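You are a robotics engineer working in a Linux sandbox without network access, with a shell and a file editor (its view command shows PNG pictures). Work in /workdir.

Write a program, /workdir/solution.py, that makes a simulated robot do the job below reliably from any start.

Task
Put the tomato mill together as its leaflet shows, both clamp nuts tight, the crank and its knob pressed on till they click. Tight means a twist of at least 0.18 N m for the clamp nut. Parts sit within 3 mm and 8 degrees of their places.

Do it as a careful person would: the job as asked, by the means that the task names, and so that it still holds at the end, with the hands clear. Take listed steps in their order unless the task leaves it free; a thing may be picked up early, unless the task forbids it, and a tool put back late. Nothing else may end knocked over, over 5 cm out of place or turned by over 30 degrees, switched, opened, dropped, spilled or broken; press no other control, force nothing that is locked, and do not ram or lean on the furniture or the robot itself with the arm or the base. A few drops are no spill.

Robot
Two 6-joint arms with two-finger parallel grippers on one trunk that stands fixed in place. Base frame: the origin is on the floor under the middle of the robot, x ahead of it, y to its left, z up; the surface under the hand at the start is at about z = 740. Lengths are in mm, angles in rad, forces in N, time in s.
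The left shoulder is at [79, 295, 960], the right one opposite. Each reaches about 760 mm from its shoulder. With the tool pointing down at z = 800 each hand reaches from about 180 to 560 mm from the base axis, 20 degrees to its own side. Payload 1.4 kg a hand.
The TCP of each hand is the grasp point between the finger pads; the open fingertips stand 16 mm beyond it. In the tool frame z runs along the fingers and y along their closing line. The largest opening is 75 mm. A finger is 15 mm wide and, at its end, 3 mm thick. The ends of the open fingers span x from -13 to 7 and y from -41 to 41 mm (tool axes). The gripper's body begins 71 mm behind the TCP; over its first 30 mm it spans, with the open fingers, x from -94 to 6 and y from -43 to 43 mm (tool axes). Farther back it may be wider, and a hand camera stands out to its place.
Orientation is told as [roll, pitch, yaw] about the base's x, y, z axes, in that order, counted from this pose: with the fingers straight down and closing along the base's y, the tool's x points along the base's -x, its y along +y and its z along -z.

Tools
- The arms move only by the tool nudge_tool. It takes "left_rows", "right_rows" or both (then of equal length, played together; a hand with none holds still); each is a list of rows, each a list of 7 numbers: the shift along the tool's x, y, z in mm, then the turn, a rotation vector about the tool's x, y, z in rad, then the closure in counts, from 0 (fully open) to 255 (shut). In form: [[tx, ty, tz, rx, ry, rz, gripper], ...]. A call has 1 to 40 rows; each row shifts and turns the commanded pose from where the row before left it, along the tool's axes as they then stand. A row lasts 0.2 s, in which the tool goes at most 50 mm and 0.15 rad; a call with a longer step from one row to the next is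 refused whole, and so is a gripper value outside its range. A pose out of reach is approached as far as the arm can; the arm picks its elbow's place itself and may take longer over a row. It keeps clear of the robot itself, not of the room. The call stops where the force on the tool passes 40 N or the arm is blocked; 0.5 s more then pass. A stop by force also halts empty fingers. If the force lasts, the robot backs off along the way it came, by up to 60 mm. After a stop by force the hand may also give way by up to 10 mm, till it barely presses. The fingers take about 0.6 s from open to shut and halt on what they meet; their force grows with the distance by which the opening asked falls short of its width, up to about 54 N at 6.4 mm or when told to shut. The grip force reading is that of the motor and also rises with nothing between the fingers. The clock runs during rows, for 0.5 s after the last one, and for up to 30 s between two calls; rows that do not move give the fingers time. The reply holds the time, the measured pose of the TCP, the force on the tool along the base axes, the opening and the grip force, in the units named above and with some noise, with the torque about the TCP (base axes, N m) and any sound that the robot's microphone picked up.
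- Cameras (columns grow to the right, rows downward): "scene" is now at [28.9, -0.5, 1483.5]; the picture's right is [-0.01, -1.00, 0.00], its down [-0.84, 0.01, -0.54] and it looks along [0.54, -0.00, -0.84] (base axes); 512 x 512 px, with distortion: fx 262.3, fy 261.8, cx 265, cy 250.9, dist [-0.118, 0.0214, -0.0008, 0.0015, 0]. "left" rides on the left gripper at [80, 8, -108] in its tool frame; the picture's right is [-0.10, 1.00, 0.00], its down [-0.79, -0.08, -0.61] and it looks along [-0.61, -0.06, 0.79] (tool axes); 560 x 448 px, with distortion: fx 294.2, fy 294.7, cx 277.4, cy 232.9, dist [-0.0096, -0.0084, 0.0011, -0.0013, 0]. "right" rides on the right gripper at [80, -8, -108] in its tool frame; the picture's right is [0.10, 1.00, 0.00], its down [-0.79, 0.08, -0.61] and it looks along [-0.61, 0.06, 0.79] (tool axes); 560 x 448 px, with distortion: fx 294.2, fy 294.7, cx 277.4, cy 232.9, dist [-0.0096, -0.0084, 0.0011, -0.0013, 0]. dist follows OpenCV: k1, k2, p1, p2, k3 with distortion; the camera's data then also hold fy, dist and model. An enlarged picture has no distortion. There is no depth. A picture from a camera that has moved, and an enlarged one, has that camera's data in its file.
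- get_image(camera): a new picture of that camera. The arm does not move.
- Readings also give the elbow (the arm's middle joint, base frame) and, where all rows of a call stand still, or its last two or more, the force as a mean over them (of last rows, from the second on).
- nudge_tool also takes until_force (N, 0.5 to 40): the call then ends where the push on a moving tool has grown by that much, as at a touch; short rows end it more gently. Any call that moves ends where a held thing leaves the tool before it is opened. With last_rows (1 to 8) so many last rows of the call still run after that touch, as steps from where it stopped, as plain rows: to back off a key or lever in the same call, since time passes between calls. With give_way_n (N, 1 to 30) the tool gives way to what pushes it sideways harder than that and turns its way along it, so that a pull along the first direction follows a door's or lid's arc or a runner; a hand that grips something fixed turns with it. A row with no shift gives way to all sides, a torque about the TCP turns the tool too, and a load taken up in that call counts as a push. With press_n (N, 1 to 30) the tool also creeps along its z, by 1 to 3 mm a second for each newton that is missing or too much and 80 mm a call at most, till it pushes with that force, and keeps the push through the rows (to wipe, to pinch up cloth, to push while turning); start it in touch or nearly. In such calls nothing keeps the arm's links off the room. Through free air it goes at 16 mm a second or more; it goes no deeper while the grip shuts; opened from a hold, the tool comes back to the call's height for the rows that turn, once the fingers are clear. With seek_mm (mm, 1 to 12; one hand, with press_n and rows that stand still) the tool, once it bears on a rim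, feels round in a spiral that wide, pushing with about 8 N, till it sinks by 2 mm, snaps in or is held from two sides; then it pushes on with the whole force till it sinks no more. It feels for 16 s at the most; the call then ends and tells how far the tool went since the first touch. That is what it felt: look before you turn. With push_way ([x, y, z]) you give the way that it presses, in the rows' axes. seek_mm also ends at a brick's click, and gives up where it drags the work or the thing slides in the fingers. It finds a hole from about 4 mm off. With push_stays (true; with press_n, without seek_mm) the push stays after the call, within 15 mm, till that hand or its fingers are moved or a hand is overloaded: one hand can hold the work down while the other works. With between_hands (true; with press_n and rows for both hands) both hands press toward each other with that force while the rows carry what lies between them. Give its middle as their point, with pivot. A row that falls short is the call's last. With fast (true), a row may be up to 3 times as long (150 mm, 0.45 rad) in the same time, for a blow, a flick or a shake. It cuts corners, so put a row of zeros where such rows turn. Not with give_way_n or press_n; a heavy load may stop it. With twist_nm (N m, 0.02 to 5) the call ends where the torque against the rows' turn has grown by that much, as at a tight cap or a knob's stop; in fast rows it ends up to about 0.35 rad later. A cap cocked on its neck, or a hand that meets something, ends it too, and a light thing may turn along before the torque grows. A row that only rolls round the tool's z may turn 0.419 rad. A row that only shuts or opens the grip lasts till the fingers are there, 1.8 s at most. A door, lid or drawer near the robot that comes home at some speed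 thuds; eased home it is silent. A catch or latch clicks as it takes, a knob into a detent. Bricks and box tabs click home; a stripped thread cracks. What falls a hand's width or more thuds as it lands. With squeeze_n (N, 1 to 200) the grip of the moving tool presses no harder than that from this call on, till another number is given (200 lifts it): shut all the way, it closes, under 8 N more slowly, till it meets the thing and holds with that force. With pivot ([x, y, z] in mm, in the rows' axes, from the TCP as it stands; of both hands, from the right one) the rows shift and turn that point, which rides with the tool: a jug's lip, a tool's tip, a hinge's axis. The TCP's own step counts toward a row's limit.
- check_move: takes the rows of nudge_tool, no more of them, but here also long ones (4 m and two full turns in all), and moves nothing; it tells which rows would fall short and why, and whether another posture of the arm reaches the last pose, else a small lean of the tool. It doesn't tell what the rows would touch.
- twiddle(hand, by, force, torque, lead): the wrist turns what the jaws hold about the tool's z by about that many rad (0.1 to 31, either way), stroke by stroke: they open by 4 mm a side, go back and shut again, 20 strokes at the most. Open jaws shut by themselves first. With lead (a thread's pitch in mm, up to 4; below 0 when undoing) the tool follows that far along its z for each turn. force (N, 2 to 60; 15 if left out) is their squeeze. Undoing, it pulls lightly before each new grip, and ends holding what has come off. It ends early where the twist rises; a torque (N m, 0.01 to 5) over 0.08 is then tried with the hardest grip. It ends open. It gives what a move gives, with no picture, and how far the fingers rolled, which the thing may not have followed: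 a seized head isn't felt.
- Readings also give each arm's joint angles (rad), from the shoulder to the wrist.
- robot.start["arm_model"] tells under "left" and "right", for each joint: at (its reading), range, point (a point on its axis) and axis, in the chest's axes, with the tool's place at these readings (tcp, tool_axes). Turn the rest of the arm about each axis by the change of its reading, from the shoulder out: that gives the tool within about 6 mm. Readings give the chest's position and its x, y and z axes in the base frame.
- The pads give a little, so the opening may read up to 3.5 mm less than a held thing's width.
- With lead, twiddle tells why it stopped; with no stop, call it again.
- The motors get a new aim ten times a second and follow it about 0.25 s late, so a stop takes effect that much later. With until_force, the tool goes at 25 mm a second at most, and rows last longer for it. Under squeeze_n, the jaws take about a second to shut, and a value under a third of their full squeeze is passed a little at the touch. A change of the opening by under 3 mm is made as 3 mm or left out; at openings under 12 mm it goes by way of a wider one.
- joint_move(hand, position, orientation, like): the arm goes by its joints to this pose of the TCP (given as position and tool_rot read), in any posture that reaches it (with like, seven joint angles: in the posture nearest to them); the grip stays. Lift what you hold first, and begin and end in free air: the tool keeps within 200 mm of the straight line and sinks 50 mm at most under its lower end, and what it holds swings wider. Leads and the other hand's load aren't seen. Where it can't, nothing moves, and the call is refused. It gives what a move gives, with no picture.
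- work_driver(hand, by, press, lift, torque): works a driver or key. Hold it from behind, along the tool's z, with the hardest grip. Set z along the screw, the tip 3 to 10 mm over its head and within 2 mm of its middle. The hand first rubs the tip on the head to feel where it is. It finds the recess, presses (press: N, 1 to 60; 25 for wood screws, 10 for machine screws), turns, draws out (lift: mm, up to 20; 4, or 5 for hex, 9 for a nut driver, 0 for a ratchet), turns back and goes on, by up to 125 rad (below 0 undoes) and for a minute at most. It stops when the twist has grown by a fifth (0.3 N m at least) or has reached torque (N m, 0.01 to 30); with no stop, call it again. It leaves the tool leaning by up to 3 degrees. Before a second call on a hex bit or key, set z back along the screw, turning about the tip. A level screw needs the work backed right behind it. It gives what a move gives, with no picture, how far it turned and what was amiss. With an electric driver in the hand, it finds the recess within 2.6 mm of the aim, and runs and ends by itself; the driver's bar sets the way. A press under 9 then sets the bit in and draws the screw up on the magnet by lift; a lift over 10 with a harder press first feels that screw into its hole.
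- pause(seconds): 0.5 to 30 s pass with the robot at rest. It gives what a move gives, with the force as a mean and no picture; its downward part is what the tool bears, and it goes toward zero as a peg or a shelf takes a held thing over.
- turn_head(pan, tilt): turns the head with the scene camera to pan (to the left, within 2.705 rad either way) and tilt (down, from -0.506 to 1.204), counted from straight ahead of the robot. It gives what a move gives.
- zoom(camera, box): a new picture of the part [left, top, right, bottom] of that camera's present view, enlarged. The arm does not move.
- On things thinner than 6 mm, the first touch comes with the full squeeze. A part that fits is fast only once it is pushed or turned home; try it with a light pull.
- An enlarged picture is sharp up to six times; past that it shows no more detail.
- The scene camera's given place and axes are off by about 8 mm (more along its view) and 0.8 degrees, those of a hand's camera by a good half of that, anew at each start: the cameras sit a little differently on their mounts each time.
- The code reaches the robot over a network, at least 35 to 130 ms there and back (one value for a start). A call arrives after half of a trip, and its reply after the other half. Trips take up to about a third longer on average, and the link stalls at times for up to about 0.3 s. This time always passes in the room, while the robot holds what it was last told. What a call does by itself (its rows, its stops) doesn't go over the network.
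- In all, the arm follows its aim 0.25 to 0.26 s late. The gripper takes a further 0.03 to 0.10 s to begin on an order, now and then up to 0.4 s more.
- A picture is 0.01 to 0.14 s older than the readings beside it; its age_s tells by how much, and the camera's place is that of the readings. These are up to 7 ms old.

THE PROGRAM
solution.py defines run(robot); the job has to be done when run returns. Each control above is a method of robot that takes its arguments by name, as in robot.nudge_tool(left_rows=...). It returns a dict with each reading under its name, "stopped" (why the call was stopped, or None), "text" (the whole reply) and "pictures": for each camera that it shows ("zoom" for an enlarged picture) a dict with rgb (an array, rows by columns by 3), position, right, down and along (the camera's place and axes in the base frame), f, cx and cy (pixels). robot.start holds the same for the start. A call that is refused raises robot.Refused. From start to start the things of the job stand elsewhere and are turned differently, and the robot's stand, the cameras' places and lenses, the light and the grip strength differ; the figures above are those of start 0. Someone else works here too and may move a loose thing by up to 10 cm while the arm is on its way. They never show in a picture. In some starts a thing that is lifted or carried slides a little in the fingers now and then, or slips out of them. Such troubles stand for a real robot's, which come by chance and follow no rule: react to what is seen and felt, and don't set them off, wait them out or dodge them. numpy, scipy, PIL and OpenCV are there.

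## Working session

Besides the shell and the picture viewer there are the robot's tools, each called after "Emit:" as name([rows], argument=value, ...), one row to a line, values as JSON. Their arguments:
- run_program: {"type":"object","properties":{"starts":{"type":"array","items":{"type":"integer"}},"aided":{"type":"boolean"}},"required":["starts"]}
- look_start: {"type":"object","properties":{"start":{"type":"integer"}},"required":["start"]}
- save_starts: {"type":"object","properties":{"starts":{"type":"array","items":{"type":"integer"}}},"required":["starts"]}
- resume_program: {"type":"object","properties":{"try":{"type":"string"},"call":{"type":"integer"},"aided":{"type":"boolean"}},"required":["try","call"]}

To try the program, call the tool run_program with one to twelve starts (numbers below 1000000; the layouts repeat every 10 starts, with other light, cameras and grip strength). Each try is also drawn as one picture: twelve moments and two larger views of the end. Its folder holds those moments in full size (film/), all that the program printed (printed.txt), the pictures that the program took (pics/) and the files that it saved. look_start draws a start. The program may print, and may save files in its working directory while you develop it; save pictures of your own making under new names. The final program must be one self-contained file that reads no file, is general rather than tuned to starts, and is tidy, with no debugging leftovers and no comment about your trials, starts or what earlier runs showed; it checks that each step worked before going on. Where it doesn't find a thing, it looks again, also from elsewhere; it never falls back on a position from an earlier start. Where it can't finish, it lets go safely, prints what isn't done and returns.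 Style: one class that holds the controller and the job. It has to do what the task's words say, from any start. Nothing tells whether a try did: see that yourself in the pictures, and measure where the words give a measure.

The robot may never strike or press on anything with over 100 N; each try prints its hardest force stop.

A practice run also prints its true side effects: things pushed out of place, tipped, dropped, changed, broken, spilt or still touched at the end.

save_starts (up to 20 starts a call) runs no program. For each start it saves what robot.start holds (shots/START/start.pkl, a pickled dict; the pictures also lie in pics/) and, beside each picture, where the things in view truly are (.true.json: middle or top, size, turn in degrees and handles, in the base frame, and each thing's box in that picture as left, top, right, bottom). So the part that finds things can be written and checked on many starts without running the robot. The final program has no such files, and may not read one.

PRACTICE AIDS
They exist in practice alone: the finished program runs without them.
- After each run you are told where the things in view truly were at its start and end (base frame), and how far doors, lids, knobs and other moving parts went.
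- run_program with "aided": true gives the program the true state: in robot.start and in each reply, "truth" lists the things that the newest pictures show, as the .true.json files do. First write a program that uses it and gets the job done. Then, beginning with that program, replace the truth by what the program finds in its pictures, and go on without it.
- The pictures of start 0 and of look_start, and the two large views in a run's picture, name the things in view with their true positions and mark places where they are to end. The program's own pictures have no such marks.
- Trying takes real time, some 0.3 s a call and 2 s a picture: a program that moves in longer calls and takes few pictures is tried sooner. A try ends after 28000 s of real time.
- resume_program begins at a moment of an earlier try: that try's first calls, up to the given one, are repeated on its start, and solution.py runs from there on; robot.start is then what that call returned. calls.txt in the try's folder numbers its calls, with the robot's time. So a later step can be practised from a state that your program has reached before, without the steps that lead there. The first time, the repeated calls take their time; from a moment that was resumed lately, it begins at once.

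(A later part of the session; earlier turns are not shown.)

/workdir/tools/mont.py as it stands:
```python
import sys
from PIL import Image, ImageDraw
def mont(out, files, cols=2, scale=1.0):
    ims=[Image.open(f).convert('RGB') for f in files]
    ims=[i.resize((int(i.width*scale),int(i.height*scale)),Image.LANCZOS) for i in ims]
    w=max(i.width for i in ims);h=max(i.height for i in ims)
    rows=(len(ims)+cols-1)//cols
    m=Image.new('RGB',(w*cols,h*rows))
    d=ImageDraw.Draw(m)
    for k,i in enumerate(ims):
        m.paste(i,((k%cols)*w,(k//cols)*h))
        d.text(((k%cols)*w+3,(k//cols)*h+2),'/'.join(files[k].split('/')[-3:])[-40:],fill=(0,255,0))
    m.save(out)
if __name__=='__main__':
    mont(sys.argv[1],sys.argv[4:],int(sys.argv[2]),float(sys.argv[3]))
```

Emit:
run_program(starts=[142,143,144,145,146,147,148,149,150,151], aided=true)

```text
start 142: the program ran to its end; ended at 1492 s after 565 calls; force stops 0; side effects: none; picture: runs/047_start142/film.png
truly, at the start (base frame, mm): tomato mill bowl middle [588.0, -84.0, 805.0], turned -86.0 degrees; sieve disc middle [398.0, -288.0, 751.0], turned 98.0 degrees; mill paddle middle [599.0, -290.0, 789.0], turned -1.0 degrees; bridge bar middle [541.0, -385.0, 754.0], turned -1.0 degrees; bearing bush middle [378.0, -44.0, 748.0], turned 45.0 degrees; clamp nut middle [309.0, -75.0, 747.0], turned 28.0 degrees; clamp nut middle [475.0, 127.0, 747.0], turned 161.0 degrees; mill crank middle [618.0, 132.0, 753.0], turned -30.0 degrees; crank knob middle [374.0, 198.0, 760.0], turned 27.0 degrees; mozzarella slice middle [460.0, 292.0, 754.0], turned 90.0 degrees; sausage slice middle [523.0, 228.0, 754.0], turned -53.0 degrees; wooden rest middle [541.0, -385.0, 746.0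], turned -1.0 degrees; prep board middle [557.0, 260.0, 744.0], turned -90.0 degrees
truly, at the end (base frame, mm): tomato mill bowl middle [456.0, -6.0, 805.0], turned -179.0 degrees; sieve disc middle [405.0, -6.0, 794.0], turned 141.0 degrees; mill paddle middle [548.0, -127.0, 763.0], turned -10.0 degrees; bridge bar middle [541.0, -385.0, 754.0], turned -1.0 degrees; bearing bush middle [285.0, 154.0, 748.0], turned 57.0 degrees; clamp nut middle [317.0, -184.0, 747.0], turned 5.0 degrees; clamp nut middle [475.0, 127.0, 747.0], turned 161.0 degrees; mill crank middle [618.0, 132.0, 753.0], turned -30.0 degrees; crank knob middle [374.0, 198.0, 760.0], turned 27.0 degrees; mozzarella slice middle [460.0, 292.0, 754.0], turned 90.0 degrees; mozzarella slice middle [457.0, 228.0, 754.0], turned -90.0 degrees; pizza base middle [557.0, 515.0, 761.0], turned -90.0 degrees; tomato half middle [526.0, 292.0, 756.0], turned 127.0 degrees; round board middle [557.0, 515.0, 746.0], turned 90.0 degrees; wooden rest middle [541.0, -385.0, 746.0], turned -1.0 degrees; sausage slice middle [523.0, 228.0, 754.0], turned -53.0 degrees
Not fitted: paddle, bar, bush, nut 1, nut 2, crank, knob.

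start 143: the program ran to its end; ended at 1190 s after 709 calls; force stops 0; side effects: none; picture: runs/047_start143/film.png
truly, at the start (base frame, mm): tomato mill bowl middle [582.0, 24.0, 805.0], turned -90.0 degrees; sieve disc middle [356.0, -114.0, 751.0], turned -100.0 degrees; mill paddle middle [651.0, -195.0, 789.0], turned 110.0 degrees; bridge bar middle [456.0, -231.0, 754.0], turned -6.0 degrees; bearing bush middle [392.0, 41.0, 748.0], turned 104.0 degrees; clamp nut middle [420.0, -17.0, 747.0], turned 80.0 degrees; clamp nut middle [503.0, 220.0, 747.0], turned -34.0 degrees; mill crank middle [579.0, 225.0, 753.0], turned -80.0 degrees; crank knob middle [410.0, 213.0, 760.0], turned 64.0 degrees; wooden rest middle [456.0, -231.0, 746.0], turned -6.0 degrees; mozzarella slice middle [507.0, 328.0, 754.0], turned -90.0 degrees; mozzarella slice middle [510.0, 392.0, 754.0], turned 90.0 degrees
truly, at the end (base frame, mm): tomato mill bowl middle [448.0, 7.0, 805.0], turned -177.0 degrees; sieve disc middle [398.0, 5.0, 794.0], turned -69.0 degrees; mill paddle middle [398.0, 5.0, 834.0], turned -177.0 degrees; bridge bar middle [396.0, 6.0, 855.0], turned 93.0 degrees; bearing bush middle [397.0, 5.0, 858.0], turned 111.0 degrees; clamp nut middle [402.0, -92.0, 865.0], turned -165.0 degrees; clamp nut middle [393.0, 102.0, 865.0], turned 140.0 degrees; mill crank middle [371.0, 4.0, 883.0], turned -177.0 degrees; crank knob middle [342.0, 2.0, 896.0], turned 26.0 degrees; mozzarella slice middle [510.0, 392.0, 754.0], turned 90.0 degrees; mozzarella slice middle [507.0, 328.0, 754.0], turned -90.0 degrees; wooden rest middle [456.0, -231.0, 746.0], turned -6.0 degrees; tomato half middle [576.0, 392.0, 756.0], turned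 127.0 degrees; sausage slice middle [573.0, 328.0, 754.0], turned -53.0 degrees; prep board middle [607.0, 360.0, 744.0], turned -90.0 degrees
The tomato mill is assembled.

start 144: the program ran to its end; ended at 1131 s after 662 calls; force stops 0; side effects: none; picture: runs/047_start144/film.png
truly, at the start (base frame, mm): tomato mill bowl middle [513.0, 34.0, 805.0], turned -88.0 degrees; sieve disc middle [336.0, -206.0, 751.0], turned 138.0 degrees; mill paddle middle [559.0, -204.0, 789.0], turned 93.0 degrees; bridge bar middle [625.0, -310.0, 754.0], turned 11.0 degrees; bearing bush middle [362.0, 132.0, 748.0], turned 27.0 degrees; clamp nut middle [261.0, 101.0, 747.0], turned 179.0 degrees; clamp nut middle [329.0, -12.0, 747.0], turned 25.0 degrees; mill crank middle [530.0, 234.0, 753.0], turned 95.0 degrees; crank knob middle [425.0, 242.0, 760.0], turned 149.0 degrees; wooden rest middle [625.0, -310.0, 746.0], turned 11.0 degrees; mozzarella slice middle [457.0, 328.0, 754.0], turned -90.0 degrees; sausage slice middle [523.0, 328.0, 754.0], turned -53.0 degrees; mozzarella slice middle [460.0, 392.0, 754.0], turned 90.0 degrees; tomato half middle [526.0, 392.0, 756.0], turned 127.0 degrees; prep board middle [557.0, 360.0, 744.0], turned -90.0 degrees
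truly, at the end (base frame, mm): tomato mill bowl middle [450.0, -4.0, 805.0], turned 178.0 degrees; sieve disc middle [399.0, -2.0, 794.0], turned 156.0 degrees; mill paddle middle [399.0, -3.0, 834.0], turned 175.0 degrees; bridge bar middle [399.0, -2.0, 855.0], turned 89.0 degrees; bearing bush middle [399.0, -2.0, 858.0], turned -58.0 degrees; clamp nut middle [397.0, -99.0, 865.0], turned -59.0 degrees; clamp nut middle [402.0, 94.0, 865.0], turned -4.0 degrees; mill crank middle [372.0, -1.0, 883.0], turned 178.0 degrees; crank knob middle [343.0, 0.0, 896.0], turned 107.0 degrees; mozzarella slice middle [460.0, 392.0, 754.0], turned 90.0 degrees; mozzarella slice middle [457.0, 328.0, 754.0], turned -90.0 degrees; tomato half middle [526.0, 392.0, 756.0], turned 127.0 degrees; sausage slice middle [523.0, 328.0, 754.0], turned -53.0 degrees; prep board middle [557.0, 360.0, 744.0], turned -90.0 degrees; tomato half middle [592.0, 392.0, 756.0], turned 164.0 degrees; pizza base middle [557.0, 615.0, 761.0], turned -90.0 degrees
The tomato mill is assembled.

start 145: the program ran to its end; ended at 1052 s after 641 calls; force stops 0; side effects: none; picture: runs/047_start145/film.png
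truly, at the start (base frame, mm): tomato mill bowl middle [582.0, 74.0, 805.0], turned -90.0 degrees; sieve disc middle [497.0, -145.0, 751.0], turned -3.0 degrees; mill paddle middle [642.0, -142.0, 789.0], turned 105.0 degrees; bridge bar middle [528.0, -260.0, 754.0], turned 12.0 degrees; bearing bush middle [326.0, 221.0, 748.0], turned 157.0 degrees; clamp nut middle [426.0, -23.0, 747.0], turned -63.0 degrees; clamp nut middle [554.0, 261.0, 747.0], turned 21.0 degrees; mill crank middle [321.0, 142.0, 753.0], turned 41.0 degrees; crank knob middle [435.0, 239.0, 760.0], turned 33.0 degrees; wooden rest middle [528.0, -260.0, 746.0], turned 12.0 degrees; mozzarella slice middle [507.0, 378.0, 754.0], turned -90.0 degrees; mozzarella slice middle [510.0, 442.0, 754.0], turned 90.0 degrees; sausage slice middle [573.0, 378.0, 754.0], turned -53.0 degrees; tomato half middle [576.0, 442.0, 756.0], turned 127.0 degrees; prep board middle [607.0, 410.0, 744.0], turned -90.0 degrees
truly, at the end (base frame, mm): tomato mill bowl middle [448.0, 15.0, 805.0], turned 177.0 degrees; sieve disc middle [397.0, 17.0, 794.0], turned 13.0 degrees; mill paddle middle [397.0, 17.0, 834.0], turned 176.0 degrees; bridge bar middle [397.0, 18.0, 855.0], turned 87.0 degrees; bearing bush middle [396.0, 18.0, 858.0], turned 123.0 degrees; clamp nut middle [393.0, -80.0, 865.0], turned 166.0 degrees; clamp nut middle [403.0, 114.0, 865.0], turned -86.0 degrees; mill crank middle [369.0, 18.0, 883.0], turned 179.0 degrees; crank knob middle [341.0, 19.0, 896.0], turned 0.0 degrees; mozzarella slice middle [510.0, 442.0, 754.0], turned 90.0 degrees; mozzarella slice middle [507.0, 378.0, 754.0], turned -90.0 degrees; tomato half middle [576.0, 442.0, 756.0], turned 127.0 degrees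; sausage slice middle [573.0, 378.0, 754.0], turned -53.0 degrees; wooden rest middle [528.0, -260.0, 746.0], turned 12.0 degrees; prep board middle [607.0, 410.0, 744.0], turned -90.0 degrees
The tomato mill is assembled.

start 146: the program ran to its end; ended at 1204 s after 689 calls; force stops 0; side effects: none; picture: runs/047_start146/film.png
truly, at the start (base frame, mm): tomato mill bowl middle [561.0, -28.0, 805.0], turned -91.0 degrees; sieve disc middle [321.0, -267.0, 751.0], turned 54.0 degrees; mill paddle middle [579.0, -245.0, 789.0], turned -15.0 degrees; bridge bar middle [554.0, -357.0, 754.0], turned 7.0 degrees; bearing bush middle [374.0, -96.0, 748.0], turned 47.0 degrees; clamp nut middle [433.0, 182.0, 747.0], turned -14.0 degrees; clamp nut middle [332.0, 168.0, 747.0], turned 14.0 degrees; mill crank middle [549.0, 188.0, 753.0], turned 138.0 degrees; crank knob middle [361.0, 38.0, 760.0], turned -49.0 degrees; mozzarella slice middle [457.0, 278.0, 754.0], turned -90.0 degrees; mozzarella slice middle [460.0, 342.0, 754.0], turned 90.0 degrees; sausage slice middle [523.0, 278.0, 754.0], turned -53.0 degrees; tomato half middle [526.0, 342.0, 756.0], turned 127.0 degrees; prep board middle [557.0, 310.0, 744.0], turned -90.0 degrees; sausage slice middle [589.0, 278.0, 754.0], turned -16.0 degrees; tomato half middle [592.0, 342.0, 756.0], turned 164.0 degrees
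truly, at the end (base frame, mm): tomato mill bowl middle [437.0, 13.0, 805.0], turned -179.0 degrees; sieve disc middle [386.0, 12.0, 794.0], turned 64.0 degrees; mill paddle middle [386.0, 12.0, 834.0], turned 0.0 degrees; bridge bar middle [387.0, 12.0, 855.0], turned 91.0 degrees; bearing bush middle [386.0, 12.0, 858.0], turned -32.0 degrees; clamp nut middle [388.0, -84.0, 865.0], turned 175.0 degrees; clamp nut middle [386.0, 110.0, 865.0], turned 144.0 degrees; mill crank middle [359.0, 12.0, 883.0], turned 180.0 degrees; crank knob middle [330.0, 12.0, 896.0], turned -56.0 degrees; mozzarella slice middle [460.0, 342.0, 754.0], turned 90.0 degrees; mozzarella slice middle [457.0, 278.0, 754.0], turned -90.0 degrees; tomato half middle [526.0, 342.0, 756.0], turned 127.0 degrees; wooden rest middle [554.0, -357.0, 746.0], turned 7.0 degrees; pizza base middle [557.0, 565.0, 761.0], turned -90.0 degrees; sausage slice middle [523.0, 278.0, 754.0], turned -53.0 degrees; round board middle [557.0, 565.0, 746.0], turned 90.0 degrees
The tomato mill is assembled.

start 147: the program ran to its end; ended at 944 s after 587 calls; force stops 0; side effects: none; picture: runs/047_start147/film.png
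truly, at the start (base frame, mm): tomato mill bowl middle [532.0, 74.0, 805.0], turned -90.0 degrees; sieve disc middle [460.0, -149.0, 751.0], turned 1.0 degrees; mill paddle middle [594.0, -140.0, 789.0], turned 94.0 degrees; bridge bar middle [503.0, -265.0, 754.0], turned -6.0 degrees; bearing bush middle [330.0, 104.0, 748.0], turned -74.0 degrees; clamp nut middle [645.0, 276.0, 747.0], turned -99.0 degrees; clamp nut middle [575.0, 254.0, 747.0], turned 171.0 degrees; mill crank middle [464.0, 294.0, 753.0], turned -28.0 degrees; crank knob middle [375.0, 231.0, 760.0], turned 8.0 degrees; wooden rest middle [503.0, -265.0, 746.0], turned -6.0 degrees; mozzarella slice middle [457.0, 378.0, 754.0], turned -90.0 degrees; mozzarella slice middle [460.0, 442.0, 754.0], turned 90.0 degrees; sausage slice middle [523.0, 378.0, 754.0], turned -53.0 degrees; tomato half middle [526.0, 442.0, 756.0], turned 127.0 degrees; prep board middle [557.0, 410.0, 744.0], turned -90.0 degrees; sausage slice middle [589.0, 378.0, 754.0], turned -16.0 degrees
truly, at the end (base frame, mm): tomato mill bowl middle [452.0, 1.0, 805.0], turned 178.0 degrees; sieve disc middle [402.0, 3.0, 794.0], turned 19.0 degrees; mill paddle middle [402.0, 2.0, 834.0], turned 178.0 degrees; bridge bar middle [401.0, 2.0, 855.0], turned 88.0 degrees; bearing bush middle [402.0, 3.0, 858.0], turned -74.0 degrees; clamp nut middle [399.0, -94.0, 865.0], turned 110.0 degrees; clamp nut middle [405.0, 99.0, 865.0], turned -25.0 degrees; mill crank middle [375.0, 4.0, 883.0], turned 177.0 degrees; crank knob middle [346.0, 5.0, 896.0], turned -23.0 degrees; mozzarella slice middle [460.0, 442.0, 754.0], turned 90.0 degrees; mozzarella slice middle [457.0, 378.0, 754.0], turned -90.0 degrees; tomato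 half middle [526.0, 442.0, 756.0], turned 127.0 degrees; sausage slice middle [523.0, 378.0, 754.0], turned -53.0 degrees; prep board middle [557.0, 410.0, 744.0], turned -90.0 degrees; wooden rest middle [503.0, -265.0, 746.0], turned -6.0 degrees; tomato half middle [592.0, 442.0, 756.0], turned 164.0 degrees
The tomato mill is assembled.

start 148: the program ran to its end; ended at 1035 s after 645 calls; force stops 0; side effects: none; picture: runs/047_start148/film.png
truly, at the start (base frame, mm): tomato mill bowl middle [546.0, 24.0, 805.0], turned -98.0 degrees; sieve disc middle [304.0, -207.0, 751.0], turned 6.0 degrees; mill paddle middle [651.0, -219.0, 789.0], turned -1.0 degrees; bridge bar middle [500.0, -315.0, 754.0], turned -10.0 degrees; bearing bush middle [367.0, 46.0, 748.0], turned 6.0 degrees; clamp nut middle [349.0, 98.0, 747.0], turned 57.0 degrees; clamp nut middle [382.0, -113.0, 747.0], turned -53.0 degrees; mill crank middle [603.0, 227.0, 753.0], turned -39.0 degrees; crank knob middle [269.0, 97.0, 760.0], turned -65.0 degrees; mozzarella slice middle [457.0, 328.0, 754.0], turned -90.0 degrees; wooden rest middle [500.0, -315.0, 746.0], turned -10.0 degrees; sausage slice middle [523.0, 328.0, 754.0], turned -53.0 degrees; mozzarella slice middle [460.0, 392.0, 754.0], turned 90.0 degrees
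truly, at the end (base frame, mm): tomato mill bowl middle [457.0, 4.0, 805.0], turned 180.0 degrees; sieve disc middle [406.0, 5.0, 794.0], turned 6.0 degrees; mill paddle middle [406.0, 4.0, 834.0], turned -3.0 degrees; bridge bar middle [406.0, 3.0, 855.0], turned 90.0 degrees; bearing bush middle [406.0, 4.0, 858.0], turned -36.0 degrees; clamp nut middle [407.0, 101.0, 865.0], turned 42.0 degrees; clamp nut middle [406.0, -93.0, 865.0], turned -150.0 degrees; mill crank middle [379.0, 5.0, 883.0], turned 178.0 degrees; crank knob middle [350.0, 7.0, 896.0], turned -85.0 degrees; mozzarella slice middle [460.0, 392.0, 754.0], turned 90.0 degrees; mozzarella slice middle [457.0, 328.0, 754.0], turned -90.0 degrees; tomato half middle [526.0, 392.0, 756.0], turned 127.0 degrees; wooden rest middle [500.0, -315.0, 746.0], turned -10.0 degrees; sausage slice middle [523.0, 328.0, 754.0], turned -53.0 degrees; prep board middle [557.0, 360.0, 744.0], turned -90.0 degrees; tomato half middle [592.0, 392.0, 756.0], turned 164.0 degrees
The tomato mill is assembled.

start 149: the program ran to its end; ended at 1252 s after 790 calls; force stops 0; side effects: none; picture: runs/047_start149/film.png
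truly, at the start (base frame, mm): tomato mill bowl middle [532.0, 24.0, 805.0], turned -90.0 degrees; sieve disc middle [343.0, -8.0, 751.0], turned -178.0 degrees; mill paddle middle [525.0, -206.0, 789.0], turned -8.0 degrees; bridge bar middle [496.0, -324.0, 754.0], turned -3.0 degrees; bearing bush middle [388.0, 170.0, 748.0], turned -128.0 degrees; clamp nut middle [624.0, 254.0, 747.0], turned 15.0 degrees; clamp nut middle [339.0, 222.0, 747.0], turned -80.0 degrees; mill crank middle [463.0, 213.0, 753.0], turned -29.0 degrees; crank knob middle [622.0, -160.0, 760.0], turned -121.0 degrees; mozzarella slice middle [457.0, 328.0, 754.0], turned -90.0 degrees; wooden rest middle [496.0, -324.0, 746.0], turned -3.0 degrees; sausage slice middle [523.0, 328.0, 754.0], turned -53.0 degrees; mozzarella slice middle [460.0, 392.0, 754.0], turned 90.0 degrees
truly, at the end (base frame, mm): tomato mill bowl middle [454.0, 8.0, 805.0], turned -179.0 degrees; sieve disc middle [404.0, 6.0, 794.0], turned 133.0 degrees; mill paddle middle [405.0, 6.0, 834.0], turned -7.0 degrees; bridge bar middle [404.0, 6.0, 855.0], turned 91.0 degrees; bearing bush middle [404.0, 6.0, 858.0], turned 177.0 degrees; clamp nut middle [405.0, -90.0, 865.0], turned 177.0 degrees; clamp nut middle [403.0, 104.0, 865.0], turned 111.0 degrees; mill crank middle [377.0, 6.0, 883.0], turned -180.0 degrees; crank knob middle [349.0, 6.0, 896.0], turned -82.0 degrees; mozzarella slice middle [460.0, 392.0, 754.0], turned 90.0 degrees; mozzarella slice middle [457.0, 328.0, 754.0], turned -90.0 degrees; wooden rest middle [496.0, -324.0, 746.0], turned -3.0 degrees; tomato half middle [526.0, 392.0, 756.0], turned 127.0 degrees; sausage slice middle [523.0, 328.0, 754.0], turned -53.0 degrees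; prep board middle [557.0, 360.0, 744.0], turned -90.0 degrees; tomato half middle [592.0, 392.0, 756.0], turned 164.0 degrees
The tomato mill is assembled.

start 150: the program ran to its end; ended at 1103 s after 652 calls; force stops 0; side effects: none; picture: runs/047_start150/film.png
truly, at the start (base frame, mm): tomato mill bowl middle [571.0, 99.0, 805.0], turned -87.0 degrees; sieve disc middle [446.0, -146.0, 751.0], turned 96.0 degrees; mill paddle middle [654.0, -129.0, 789.0], turned 101.0 degrees; bridge bar middle [514.0, -254.0, 754.0], turned 5.0 degrees; bearing bush middle [421.0, -44.0, 748.0], turned 143.0 degrees; clamp nut middle [367.0, 111.0, 747.0], turned -132.0 degrees; clamp nut middle [289.0, 160.0, 747.0], turned -60.0 degrees; mill crank middle [288.0, 251.0, 753.0], turned -73.0 degrees; crank knob middle [387.0, 245.0, 760.0], turned -6.0 degrees; wooden rest middle [514.0, -254.0, 746.0], turned 5.0 degrees; mozzarella slice middle [457.0, 378.0, 754.0], turned -90.0 degrees; sausage slice middle [523.0, 378.0, 754.0], turned -53.0 degrees; mozzarella slice middle [460.0, 442.0, 754.0], turned 90.0 degrees
truly, at the end (base frame, mm): tomato mill bowl middle [444.0, 6.0, 805.0], turned -180.0 degrees; sieve disc middle [394.0, 6.0, 794.0], turned 107.0 degrees; mill paddle middle [394.0, 7.0, 834.0], turned -180.0 degrees; bridge bar middle [394.0, 7.0, 855.0], turned 90.0 degrees; bearing bush middle [394.0, 7.0, 858.0], turned -145.0 degrees; clamp nut middle [394.0, 102.0, 865.0], turned 31.0 degrees; clamp nut middle [394.0, -92.0, 865.0], turned 3.0 degrees; mill crank middle [366.0, 6.0, 883.0], turned -179.0 degrees; crank knob middle [338.0, 6.0, 896.0], turned -45.0 degrees; mozzarella slice middle [460.0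, 442.0, 754.0], turned 90.0 degrees; mozzarella slice middle [457.0, 378.0, 754.0], turned -90.0 degrees; tomato half middle [526.0, 442.0, 756.0], turned 127.0 degrees; sausage slice middle [523.0, 378.0, 754.0], turned -53.0 degrees; prep board middle [557.0, 410.0, 744.0], turned -90.0 degrees; tomato half middle [592.0, 442.0, 756.0], turned 164.0 degrees; sausage slice middle [589.0, 378.0, 754.0], turned -16.0 degrees
The tomato mill is assembled.

start 151: the program ran to its end; ended at 1112 s after 683 calls; force stops 0; side effects: none; picture: runs/047_start151/film.png
truly, at the start (base frame, mm): tomato mill bowl middle [565.0, -22.0, 805.0], turned -88.0 degrees; sieve disc middle [353.0, -139.0, 751.0], turned 116.0 degrees; mill paddle middle [538.0, -247.0, 789.0], turned 84.0 degrees; bridge bar middle [568.0, -345.0, 754.0], turned 7.0 degrees; bearing bush middle [405.0, -15.0, 748.0], turned -21.0 degrees; clamp nut middle [656.0, 172.0, 747.0], turned 141.0 degrees; clamp nut middle [446.0, 154.0, 747.0], turned -166.0 degrees; mill crank middle [354.0, 222.0, 753.0], turned 169.0 degrees; crank knob middle [360.0, 104.0, 760.0], turned 58.0 degrees; mozzarella slice middle [457.0, 278.0, 754.0], turned -90.0 degrees; mozzarella slice middle [460.0, 342.0, 754.0], turned 90.0 degrees; sausage slice middle [523.0, 278.0, 754.0], turned -53.0 degrees; tomato half middle [526.0, 342.0, 756.0], turned 127.0 degrees; prep board middle [557.0, 310.0, 744.0], turned -90.0 degrees; sausage slice middle [589.0, 278.0, 754.0], turned -16.0 degrees; wooden rest middle [568.0, -345.0, 746.0], turned 7.0 degrees
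truly, at the end (base frame, mm): tomato mill bowl middle [452.0, 12.0, 805.0], turned -179.0 degrees; sieve disc middle [401.0, 12.0, 794.0], turned 167.0 degrees; mill paddle middle [401.0, 12.0, 834.0], turned -176.0 degrees; bridge bar middle [401.0, 10.0, 855.0], turned 91.0 degrees; bearing bush middle [401.0, 11.0, 858.0], turned 1.0 degrees; clamp nut middle [403.0, -86.0, 865.0], turned -26.0 degrees; clamp nut middle [400.0, 108.0, 865.0], turned 13.0 degrees; mill crank middle [374.0, 9.0, 883.0], turned -175.0 degrees; crank knob middle [346.0, 6.0, 896.0], turned -7.0 degrees; mozzarella slice middle [460.0, 342.0, 754.0], turned 90.0 degrees; mozzarella slice middle [457.0, 278.0, 754.0], turned -90.0 degrees; tomato half middle [526.0, 342.0, 756.0], turned 127.0 degrees; sausage slice middle [523.0, 278.0, 754.0], turned -53.0 degrees; pizza base middle [557.0, 565.0, 761.0], turned -90.0 degrees; wooden rest middle [568.0, -345.0, 746.0], turned 7.0 degrees; round board middle [557.0, 565.0, 746.0], turned 90.0 degrees
The tomato mill is assembled.
```

```bash
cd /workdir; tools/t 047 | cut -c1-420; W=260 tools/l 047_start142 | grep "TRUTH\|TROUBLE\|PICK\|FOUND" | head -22
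```

```text
047_start142 | 42 nutR !!55 SLIP!! | 70 nutR | 87 bushL !!99 SLIP!! | 114 bushL | 139 PULL | 155 PULL | 168 discR 0 ok | 198 paddleR !!207 SLIP!! !!255 the paddle isn't to be found.!! !!303 the paddle isn't to be found.!! !!351 the paddle isn't to be found.!! !!403 the paddle isn't to be found.!! !!455 the paddle isn't to be found.!! !!507 the paddle isn't to be found.!! !!559 the paddle isn't to be found.!! END t149
047_start143 | 42 discL | 58 bushL !!68 SLIP!! | 83 bushL | 100 nutR !!114 SLIP!! | 129 nutR | 151 PULL | 166 discL -0 ok | 197 paddleR -1 ok | 230 barR -1 ok | 275 bushL 8 s1+ 0 ok | 314 nutR 12 s2+ 6 T T T ok 40.8 | 437 nutL 13 s2+ 7 T T T ok 40.5 | 565 crankL | 581 crankL !!590 SLIP!! | 605 crankL 2 snap ok | 644 knobL 20 s3- 1 snap ok END t1190 r2960
047_start144 | 42 nutL !!45 the nut isn't where it was.!! | 56 bushL !!67 SLIP!! | 78 PULL | 90 nutL !!104 SLIP!! | 119 nutL | 141 PULL | 155 discR -0 ok | 188 paddleR -1 ok | 219 barR -2 ok | 259 bushL | 279 bushL 0 ok | 317 nutR 6 T T T ok 40.8 | 447 nutL 6 T T T ok 40.7 | 568 crankL 14 s2+ 1 snap ok | 611 knobL 20 s2+ 0 snap ok END t1131 r2862
047_start145 | 42 nutR !!52 SLIP!! | 67 nutR | 91 PULL | 107 discR -1 ok | 140 paddleR -2 ok | 177 barR 15 s1+ -1 ok | 215 bushL 20 s1+ 8 s1+ 1 ok | 257 nutR 12 s1+ 6 T T T ok 40.6 | 381 nutL 6 T T T ok 41.0 | 506 crankL !!518 the left hand can't reach [396. 15. 933.].!! | 535 crankL 14 s2+ 2 snap ok | 574 knobL 21 s3- 21 s1+ 2 snap ok END t1052 r2698
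047_start146 | 42 knobL !!55 SLIP!! | 70 knobL | 85 bushR !!96 SLIP!! | 111 bushR | 134 PULL | 149 discR 0 ok | 177 paddleR 1 ok | 210 barR !!218 SLIP!! | 233 barR -1 ok | 276 bushR 8 s1+ -0 ok | 309 nutL | 326 nutL 6 T T T ok 40.7 | 449 nutL | 467 nutR 6 T T T ok 40.4 | 586 crankL | 603 crankL 12 s1+ -0 snap ok | 646 knobL 0 snap ok END t1204 r3081
047_start147 | 42 discR | 64 PULL | 77 discR -0 ok | 108 paddleR -2 ok | 140 barR -1 ok | 172 bushL | 189 bushL 9 s1+ 1 ok | 228 nutL | 246 nutL 6 T T T ok 40.8 | 365 nutL | 384 nutR 5 T T T ok 40.7 | 505 crankL 1 snap ok | 542 knobL 1 snap ok END t944 r2481
047_start148 | 42 nutL !!53 SLIP!! | 64 bushL !!77 SLIP!! | 92 bushL | 110 nutR | 136 PULL | 152 discR 1 ok | 184 paddleR -1 ok | 219 barR 16 s1+ -1 ok | 265 bushL 19 s1+ 1 ok | 302 nutL 5 T T T ok 40.6 | 425 nutR 6 T T T ok 40.4 | 550 crankL 14 s1+ 2 snap ok | 596 knobR 1 snap ok END t1035 r2831
047_start149 | 42 discR | 67 PULL | 83 discR -0 ok | 115 paddleR 20 s1+ 0 ok | 152 barR -0 ok | 189 bushL 8 s3- 9 s3- 8 s3- 34 s3- 34 s2+ 9 s3- 9 s3- 34 s3- 34 s2+ 9 s3- 8 s3- !!352 the bush won't go down to its seat.!! | 369 bushL 20 s1+ 9 s2+ 2 ok | 405 nutL | 420 nutL 13 s1+ 7 T T T ok 40.7 | 547 nutL | 566 nutR 6 T T T ok 40.4 | 692 crankL 2 snap ok | 732 knobR | 749 knobR 1 snap ok END t1252 r3092
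047_start150 | 42 nutL !!53 SLIP!! | 68 nutL | 85 bushR !!96 SLIP!! | 111 bushR | 126 discL | 152 PULL | 168 discL -1 ok | 197 paddleR 20 s1+ -0 ok | 235 barR 17 s1+ 0 ok | 275 bushR 19 s1+ 8 s2+ 1 ok | 315 nutR 6 T T T ok 40.3 | 449 nutL 6 T T T ok 40.7 | 566 crankL 13 s1+ 0 snap ok | 610 knobL 0 snap ok END t1103 r2746
047_start151 | 42 discR | 57 knobL !!71 SLIP!! | 86 knobL | 100 bushR !!110 SLIP!! | 125 bushR | 151 PULL | 164 discR 1 ok | 195 paddleR 0 ok | 228 barR 17 s1+ 1 ok | 275 bushL 8 s2+ 0 ok | 315 nutL | 330 nutL 5 T T T ok 40.6 | 446 nutL | 462 nutR 6 T T T ok 40.4 | 585 crankL 0 snap ok | 629 knobR 20 s3+ 1 snap ok END t1112 r2865
42 t90 PICK nut 1 right [308.6 -71.8 740.0] y74.2 l0.0 tool [308.6 -71.8 759.5] y44.2 l0.0 goal [320.0 -180.0 740.0] y54.2 l0.0 cost 0.0
55 t128 TROUBLE Trouble: the held thing left the tool.
56 t128 TRUTH bowl [588 -84] y-86 t0 z[740 870]; disc [398 -288] y98 t0 z[740 763]; paddle [599 -290] y-1 t0 z[740 837]; bar [541 -385] y-1 t0 z[752 757]; bush [378 -44] y45 t0 z[740 757]; nut [312 -93] y25 t0 z[740 755]; nut [475 127] y161 t0 z[740 755]; cran
70 t166 FOUND nut 1 [267 357 -135 -45] [311.9 -90.9 740.0] y70.9 l0.0 lie 0 [(0.92, 0)]
70 t166 PICK nut 1 right [311.9 -90.9 740.0] y70.9 l0.0 tool [311.9 -90.9 759.5] y40.9 l0.0 goal [320.0 -180.0 740.0] y50.9 l0.0 cost 0.0
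87 t200 PICK bush left [377.1 -39.9 740.0] y90.0 l0.0 tool [377.1 -39.9 766.0] y-90.0 l0.0 goal [280.0 160.0 740.0] y130.0 l0.0 cost 6.2
99 t224 TROUBLE Trouble: the held thing left the tool.
100 t224 TRUTH bowl [588 -84] y-86 t0 z[740 870]; disc [398 -288] y98 t0 z[740 763]; paddle [599 -290] y-1 t0 z[740 837]; bar [541 -385] y-1 t0 z[752 757]; bush [372 -3] y55 t0 z[740 757]; nut [317 -184] y5 t0 z[740 755]; nut [475 127] y161 t0 z[740 755]; knob
114 t267 FOUND bush [325 415 -44 46] [370.5 0.4 740.0] y90.0 l0.0 lie 0 [(1.12, 0), (0.61, 62)]
114 t267 PICK bush left [370.5 0.4 740.0] y90.0 l0.0 tool [370.8 0.1 766.5] y-50.0 l5.0 goal [280.0 160.0 740.0] y90.0 l0.0 cost 2.3
168 t373 PICK disc right [399.9 -283.0 740.0] y90.0 l0.0 tool [398.7 -283.0 766.1] y0.0 l15.0 goal [404.4 -1.5 783.7] y131.9 l0.0 cost 6.4
198 t406 TRUTH bowl [456 -6] y-179 t0 z[740 870]; disc [405 -6] y141 t0 z[783 806];
198 t406 PICK paddle right [600.8 -283.0 740.0] y0.5 l0.0 tool [598.6 -283.4 819.2] y10.5 l25.0 goal [404.5 -2.5 786.7] y1.7 l0.0 cost 11.2
207 t420 TROUBLE Trouble: the right hand was stopped in row 6 (right hand): the held thing left the tool; the commanded pose is now the measured one.
208 t420 TRUTH bowl [456 -6] y-179 t0 z[740 870]; disc [405 -6] y141 t0 z[783 806]; paddle [539 -158] y49 t115 z[699 832]; bar [541 -385] y-1 t0 z[752 757]; bush [285 154] y57 t0 z[740 757]; nut [317 -184] y5 t0 z[740 755]; nut [475 127] y161 t0 z[740 755]; cr
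222 t459 FOUND paddle [512 602 -227 -137] None lie 0 []
229 t478 FOUND paddle [551 641 -173 -83] None lie 0 []
233 t491 FOUND paddle [506 596 -170 -80] None lie 0 []
237 t502 FOUND paddle [598 688 -168 -78] None lie 0 []
241 t515 FOUND paddle [461 551 -165 -75] None lie 0 []
245 t528 FOUND paddle [579 669 -127 -37] None lie 0 []
250 t547 FOUND paddle [443 623 -31 149] None lie 0 []
```

```bash
cd /workdir && cat src/c_parts.py; sed -n 1,50p src/d_finding.py; W=200 tools/l 047_start142 | grep TRUTH | tail -1; ls runs/047_start142/pics | sed -n '60,100p' | tr '\n' ' '
```

```text
# ---------------------------------------------------------------- the mill's parts and the fingers

STUD = 97.0     # from the bowl's axis to each stud
PITCH = 1.0     # of the studs' thread
CRANK_ARM = 56.0
BAR_REST = 12.0     # the height of the wooden rest on which the bar lies
ANY_TILT = [*range(0, 56, 5), *range(-5, -31, -5)]      # degrees by which the tool can lean near the table
EITHER_WAY = [(0, 0, 0, 0), (0, 0, 0, 180)]             # the two grasps that close along a part's y


def knurled(radius, z):
    return ring(lambda a: radius - 0.85 * np.clip(1 - (wrapped(a, 45 * DEG) / (10.7 * DEG)) ** 2, 0, 1), z, count=64)


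def blade(start):
    def at(radius, share):
        angle = (start + 140 * share) * DEG
        return radius * np.cos(angle), radius * np.sin(angle), 2 + 20.3 * share ** 1.9

    return [path([at(12, 0), at(45, 0)]), path([at(12, 1), at(45, 1)]),
            path([at(46, share) for share in np.linspace(0, 1, 30)], 2.5)]


def tab(side):
    plan = path([(side * x, side * y, 0) for x, y in ((88, -13), (110, -13), (110, 13), (88, 13))])
    return shape([ring(2, 130, side * STUD)], [(side * STUD, 2.8, 113, 128)],
                 [(plan, rounded(108, 0.7, -1) + rounded(112, 0.7))],
                 [tube(2.8, 112, 129, side * STUD), slab(side * STUD - 12.6, side * STUD + 12.6, 12.6, 108.5, 111.5)])


def fingers(width, tool):
    """The fingers and their slide as a cover: something that hides edges."""
    solids = [slab(-10, 94, 50, 62, 66)]
    for z in range(-16, 64, 8):
        back, thick = 8 + 0.85 * (z + 24), np.interp(z + 8, (-16, 12, 40, 64), (3.5, 8.5, 20.5, 33))
        solids.append((z, z + 8, lambda u, v, back=back, thick=thick:
                       (u > -8) & (u < back) & (np.abs(np.abs(v) - (width + thick) / 2 - 0.5) < thick / 2)))
    return shape(solids=solids), tool @ pose_of(axes=FINGERS_DOWN)


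def finger_edges(width):
    edges = []
    for side in (-1, 1):
        for corners, spacing in (([(6.5, 2.07, 15), (6.5, 6.9, -12), (6.5, 18.6, -40)], 2.0),
                                 ([(6.5, 0.6, 14.45), (6.5, 1.6, 14.45)], 0.17),
                                 ([(5, 0, 16), (-6.2, 0, 16), (-36, 0, -24)], 2.0)):
            edges.append(path([(x, side * (width / 2 + out), z) for x, out, z in corners], spacing))
    return shape(edges)


def kind(round_part, rest=shape(), stand_in=shape(), **facts):
    """round_part looks the same however the thing is turned; in a search, stand_in takes the place of the rest.

    period: the turn in degrees after which it looks the same again.  keyed: whether that turn matters in the mill.
    bulk: upright cylinders (x, y, radius, top) that enclose it.  plain: the least match that counts as seeing it.
    width, grip: its width in the fingers, and the height of their tips above its foot.
    gape: how much wider they come down over it.  give: how much farther they may close on it.
    grasps: where and how it may be gripped, as (x, y, z, yaw in degrees).  spare_grasps: good only for moving it.
    tilts: how the tool may lean while fitting it.  weight: in N, where that counts.
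    seat: the height of its foot in the finished mill.  clicks: whether it is a push fit.
    entry: how far above its seat it first meets what takes it.  loose: how far above its seat it may stop sliding.
    peg: the part that enters its hole.  guides: parts that stay in sight beside it while it is lowered.
    """
    usual = dict(period=0, keyed=False, gape=22, give=5, grasps=[(0, 0, 0, yaw) for yaw in range(0, 360, 10)],
                 spare_grasps=[], weight=0, clicks=False, loose=0, peg=None, guides=[], righted=None)
    part = SimpleNamespace(core=joined(round_part, stand_in), form=joined(round_part, rest), **{**usual, **facts})
    part.bulk = np.array(part.bulk, float)
    part.height = part.bulk[:, 3].max()
    return part


def toppled(form, lean, swing, grip_at, width, turn=(0, 0, 0), **facts):
    """A part that has fallen over toward x by `lean` degrees, in a frame on the table under the point to grip.

    turn is how it was turned before it fell, as a rotation vector in degrees.  righted is the pose of that frame
    once a hand has swung the part back by `swing` degrees, from where it goes on by its own weight.
    """
    def resting(degrees):
        axes = rotation([0, degrees * DEG, 0]) @ rotation(np.multiply(turn, DEG))
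        pose = pose_of(axes=axes) @ inverse(pose_of(grip_at))
        return shifted(pose, -UP * apply(pose, points)[:, 2].min())

    points = np.vstack(form.edges)[:, :3]
    usual = dict(period=360, keyed=True, plain=0.6, width=width, gape=13, grip=2.5, grasps=EITHER_WAY,
                 tilts=ANY_TILT, righted=resting(lean - swing) @ inverse(resting(lean)),
                 bulk=[(x, y, 3, z) for x, y, z in apply(resting(lean), points[::7])])
    part = kind(form, **{**usual, **facts})
    part.form.lie = part.core.lie = resting(lean)
    return part


KINDS = {
    "bowl": kind(
        shape([ring(87.05, 109.8), ring(85.25, 111), ring(43.85, 43), ring(50.8, 43)],
              solids=[tube(r + 2.4, z, z + 1, bore=r) for z in range(48, 109, 2) for r in [51.6 + (z - 47) * 0.54]]),
        joined(tab(-1), tab(1)),
        period=180, plain=0.28, width=27, grip=104,
        bulk=[(x, y, 10, top) for r, top in ((79, 111), (66, 85)) for x, y in ring(r, 0, count=30)[:, :2]]
        + [(x, 0, radius, top) for x in (-STUD, STUD) for radius, top in ((18, 112), (4, 130))]
        + [(0, y, 13, 112) for y in range(100, 181, 16)]),
    "disc": kind(
        shape([ring(49.9, 3), ring(4.5, 23)], [(0, 6, 4, 20)], solids=[tube(6, 3, 20.5), tube(50, 0, 2.8)]),
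        plain=0.48, width=12, grip=9, tilts=range(0, 21, 5), seat=43, entry=6,
        bulk=[(0, 0, 50, 3), (0, 0, 6, 23)]),
    "paddle": kind(
        shape([ring(10.95, 25)], [(0, 5, 30, 82), (0, 11, 14, 24), (0, 4.7, 84, 94)],
              solids=[tube(5, 25, 83), tube(4.3, 83, 94.5), tube(11, 0, 24.8)]),
        shape(blade(0) + blade(180) + [hexagon(3.57, 97)]), shape([ring(3.3, 97)]),
        period=180, keyed=True, plain=0.44, width=10, grip=62, tilts=range(0, 46, 5), seat=46, entry=20,
        peg="disc", bulk=[(0, 0, 46, 22), (0, 0, 6, 97)]),
    "bar": kind(
        shape([ring(8.1, 4.7)]),
        shape([rectangle(-110, 110, 14, z, 4.0) for z in (0, 4.7)] + [ring(3.6, 4.7, x) for x in (-STUD, STUD)],
              solids=[(0, 4.7, lambda u, v: (np.abs(u) < 110) & (np.abs(v) < 13.9) & (np.hypot(u, v) > 8.2)
                       & (np.hypot(np.abs(u) - STUD, v) > 3.7))]),
        period=180, keyed=True, plain=0.5, width=28, gape=13, grip=-5, tilts=range(0, 46, 5), weight=1.5,
        grasps=[(x, 0, z, yaw) for x in (0, -15, 15, -30, 30) for z in (0, 5) for yaw in (0, 180)],
        seat=112.5, entry=30.5, bulk=[(x, 0, 17, 5) for x in range(-96, 97, 16)]),
    "bush": kind(
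        shape([ring(12, 17), ring(5.47, 17), ring(12, 8), ring(7.75, 0)], [(0, 12, 8, 17)],
              solids=[tube(12, 8, 17, bore=5.5), tube(7.75, 0, 8, bore=5.5)]),
        plain=0.65, width=24, grip=10, tilts=range(0, 21, 5), seat=109.5, entry=33.5, loose=2.5,
        peg="paddle", guides=["bar"], bulk=[(0, 0, 12, 17)]),
    "nut": kind(
        shape([ring(3.25, 15)], solids=[tube(13.2, 5.1, 14), tube(12.2, 14, 14.8)]),
        shape([knurled(13, 15), knurled(13.97, 14), knurled(13.97, 5)]), shape([ring(13.6, 14), ring(13.6, 5)]),
        period=45, plain=0.6, width=27.5, grip=3.5, tilts=[0], seat=117.5, entry=12.5, loose=6,
        peg="bowl", guides=["bar"], bulk=[(0, 0, 14, 15)]),
    "crank": kind(
        shape([], [(0, 11, 7, 13)], [(ring(10.95, 0), [(0, 0)] + rounded(16, 2))], [tube(10.7, 0.5, 15)]),
        shape([hexagon(5.15, 16), ring(3, 27, CRANK_ARM)], [(CRANK_ARM, 4, 7, 24)],
              [(path([(12, -8, 0), (66, -8, 0), (66, 8, 0), (12, 8, 0)]), rounded(0, 1.5, -1) + rounded(6, 1.5))],
              [slab(0, 65.6, 7.6, 1, 5), tube(4, 5, 24.5, CRANK_ARM)]), shape([ring(4.7, 16)]),
        period=360, keyed=True, plain=0.47, width=21, grip=8, tilts=range(0, 16, 5), seat=129, entry=14, loose=4,
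        clicks=True, peg="paddle", guides=["bush", "bar"],
        bulk=[(0, 0, 11, 16), (CRANK_ARM, 0, 4, 27)] + [(x, 0, 10, 6) for x in range(16, 61, 11)]),
    "knob": kind(
        shape([ring(10.95, 0)], [(0, 10.95, 1, 20)], [(ring(13.9, 0), [(-3, 22), (0, 28.2)] + rounded(40, 5.9))],
              [tube(10.9, 0, 22), tube(13.4, 28, 35)]),
        plain=0.56, width=28, grip=21, tilts=range(0, 16, 5), seat=135, entry=21, loose=6, clicks=True,
        peg="crank", guides=["crank"], bulk=[(0, 0, 14, 40)]),
}

REST_EDGE = path([(side * x, side * y, BAR_REST) for side in (1, -1)
                  for x, y in ((44, -5), (44, -20), (56, -20), (56, 20), (44, 20), (44, 5))], 3, True)
# The rest counts as lower than it is, so that the fingers may come right down to its top.
REST = kind(shape([REST_EDGE]), period=180, plain=0.45,
            bulk=[(x, y, 1, 6) for x in range(-50, 51, 5) for y in range(-15, 16, 5) if y == 0 or abs(x) == 50])

BUSH_ALL_ROUND = joined(KINDS["bush"].form, shape([ring(5.47, 0), ring(7.75, 8)], [(0, 7.75, 0, 8)]))
NUT_ALL_ROUND = joined(KINDS["nut"].core, shape([ring(3.25, 0), ring(7, 0)], [(0, 7, 0, 5), (0, 13.6, 5, 14)],
                                                solids=[tube(7, 0, 5)]))
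KNOB_ALL_ROUND = shape([ring(4.5, 0), ring(10.95, 0), ring(13.9, 28.2), ring(11, 39.2)],
                       [(0, 10.95, 1, 20), (0, 13.9, 28, 35)], solids=KINDS["knob"].form.solids + [tube(11, 22, 39)])
CRANK_ALL_ROUND = shape([ring(10.95, 0.5, count=24), ring(10.6, 15, count=24), ring(3, 27, CRANK_ARM, 6),
                         hexagon(5.15, 0, 2.5), hexagon(5.15, 16, 2.5),
                         *(path([(9, -y, z), (66, -y, z), (66, y, z), (9, y, z)], 3.5)
                           for y, z in ((7.2, 0.1), (8, 1.5), (8, 4.5), (7.2, 5.9)))],
                        [(0, 11, 1, 14), (CRANK_ARM, 4, 7, 24)], solids=KINDS["crank"].form.solids)
LIES = {
    "bar": [toppled(KINDS["bar"].form, 28, 0, (0, 0, 2.3), 27, (0, 0, 90), plain=0.5, grip=0.5,
                    grasps=[(0, y, 0, yaw) for y in (0, -20, 20) for yaw in (90, 270)],
                    righted=pose_of((18, 0, 0)))],      # it leans on its rest, and is drawn off that
    "bush": [toppled(BUSH_ALL_ROUND, 62, 50, (0, 0, 12.5), 24), toppled(BUSH_ALL_ROUND, 90, 70, (0, 0, 12.5), 24),
             toppled(BUSH_ALL_ROUND, 180, 70, (0, 0, 12.5), 24, period=0)],
    "nut": [toppled(NUT_ALL_ROUND, 90, 70, (0, 0, 11), 27.5),
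            toppled(NUT_ALL_ROUND, 180, 70, (0, 0, 11), 27.5, period=0)],
    "crank": [*(toppled(CRANK_ALL_ROUND, 90, 50, (CRANK_ARM, 0, 19), 16, (0, 0, 87 * side), plain=0.42, give=12,
                        grasps=[(0, 0, 0, 0), (5, 0, 1.5, 180)],
                        spare_grasps=[(-11, -CRANK_ARM * side, 2, yaw) for yaw in (90, 270)]) for side in (1, -1)),
              toppled(CRANK_ALL_ROUND, 180, 45, (0, 0, 8), 22, (-7.4, 7.4, 90), plain=0.42, grip=6,
                      grasps=[(0, 0, 0, 90), (0, 0, 0, 270)])],
    "knob": [toppled(KNOB_ALL_ROUND, 84, 70, (0, 0, 31), 28),
             toppled(KNOB_ALL_ROUND, 180, 50, (0, 0, 31), 28, period=0)],
}


# ---------------------------------------------------------------- finding the parts

SEARCH_AREA = (205, 720, -450, 430)


def candidates(view, form, height, area, count, turns=(0.0,)):
    """The poses within the area (x0, x1, y0, y1) at which an outline meets the most edges."""
    x0, x1, y0, y1 = area
    places, scores = [], []
    for x in np.arange(x0 + 45, x1 + 45, 90):
        for y in np.arange(y0 + 45, y1 + 45, 90):
            shifts, by_turn = zip(*(match_grid(view, form, upright((x, y, height), turn), 45, 1.5) for turn in turns))
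            places.append(np.c_[shifts[0] + (x, y), np.take(turns, np.argmax(by_turn, 0))])
            scores.append(np.max(by_turn, 0))
    places, scores = np.vstack(places), np.concatenate(scores)
    for _ in range(count):
        x, y, turn = places[scores.argmax()]
        scores[np.abs(places[:, :2] - (x, y)).max(1) < 8] = -np.inf
        yield upright((x, y, height), turn)


def colour_at(view, pose, points):
    return np.median(sample(view.rgb, project(view, apply(pose, points[:, :3]))), 0)


def colours_fit(view, name, part, pose):
    """Tells the small round parts from each other and from the food on the white board."""
    if name == "crank" and part.righted is not None:
        hub = (pose @ part.form.lie)[:3, 3]
        dark, bright = np.percentile(sample(view.rgb, project(view, hub + ring(26, 0)[:, :3])).mean(1), (25, 75))
        return bright < 1.5 * dark
    if name not in ("nut", "knob", "bush"):
        return True
    if part.righted is not None:
        return (redness(colour_at(view, pose, ring(6, part.height / 2))) > 0.11) != (name == "bush")
    top, middle = (colour_at(view, pose, ring(radius, part.height)) for radius in (8.5, 1))
    if (redness(top) > 0.11) == (name == "bush") or (middle[0] < 0.65 * top[0]) == (name == "knob"):
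        return False
    if "table" not in view.cache:
        view.cache["table"] = np.median(view.rgb[view.clear > 0.5][::7])
    return name != "knob" or colour_at(view, pose, ring(26, 0)).mean() < 1.5 * view.cache["table"]


def turns_within(part, degrees):
    """The turns to try for a part whose own turn is known to so many degrees; a nut's never is."""
    degrees = min(degrees if part.period > 90 else 180, part.period / 2)
    return np.arange(-degrees, degrees + 1, 1.5) * DEG

565 t1492 TRUTH bowl [456 -6] y-179 t0 z[740 870]; disc [405 -6] y141 t0 z[783 806]; paddle [548 -127] y-10 t114 z[699 828]; bar [541 -385] y-1 t0 z[752 757]; bush [285 154] y57 t0 z[740 757]; nut [31
068_scene.png 073_zoom.json 073_zoom.png 074_zoom.json 074_zoom.png 076_zoom.json 076_zoom.png 077_zoom.json 077_zoom.png 078_zoom.json 078_zoom.png 079_zoom.json 079_zoom.png 083_left.json 083_left.png 084_zoom.json 084_zoom.png 089_right.json 089_right.png 098_zoom.json 098_zoom.png 109_left.json 109_left.png 119_scene.json 119_scene.png 124_zoom.json 124_zoom.png 125_zoom.json 125_zoom.png 126_zoom.json 126_zoom.png 127_zoom.json 127_zoom.png 128_zoom.json 128_zoom.png 129_zoom.json 129_zoom.png 133_left.json 133_left.png 134_zoom.json 134_zoom.png 
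```

```bash
cd /workdir && ls runs/047_start142/pics | grep "^2[0-5].*png" | tr '\n' ' '; python3 tools/mont.py tmp/a.png 3 0.8 runs/047_start142/pics/{218_zoom,222_zoom,229_zoom,232_right,233_zoom,241_zoom}.png
```

```text
206_right.png 208_right.png 209_zoom.png 212_right.png 223_right.png 224_scene.png 227_right.png 234_scene.png 239_zoom.png 240_zoom.png 241_zoom.png 242_zoom.png 243_zoom.png 244_zoom.png 248_right.png 249_zoom.png 252_right.png 255_right.png 256_zoom.png Traceback (most recent call last):
  File "/workdir/tools/mont.py", line 15, in <module>
    mont(sys.argv[1],sys.argv[4:],int(sys.argv[2]),float(sys.argv[3]))
    ~~~~^^^^^^^^^^^^^^^^^^^^^^^^^^^^^^^^^^^^^^^^^^^^^^^^^^^^^^^^^^^^^^
  File "/workdir/tools/mont.py", line 4, in mont
    ims=[Image.open(f).convert('RGB') for f in files]
         ~~~~~~~~~~^^^
    fp = builtins.open(filename, "rb")
FileNotFoundError: [Errno 2] No such file or directory: 'runs/047_start142/pics/218_zoom.png'
```

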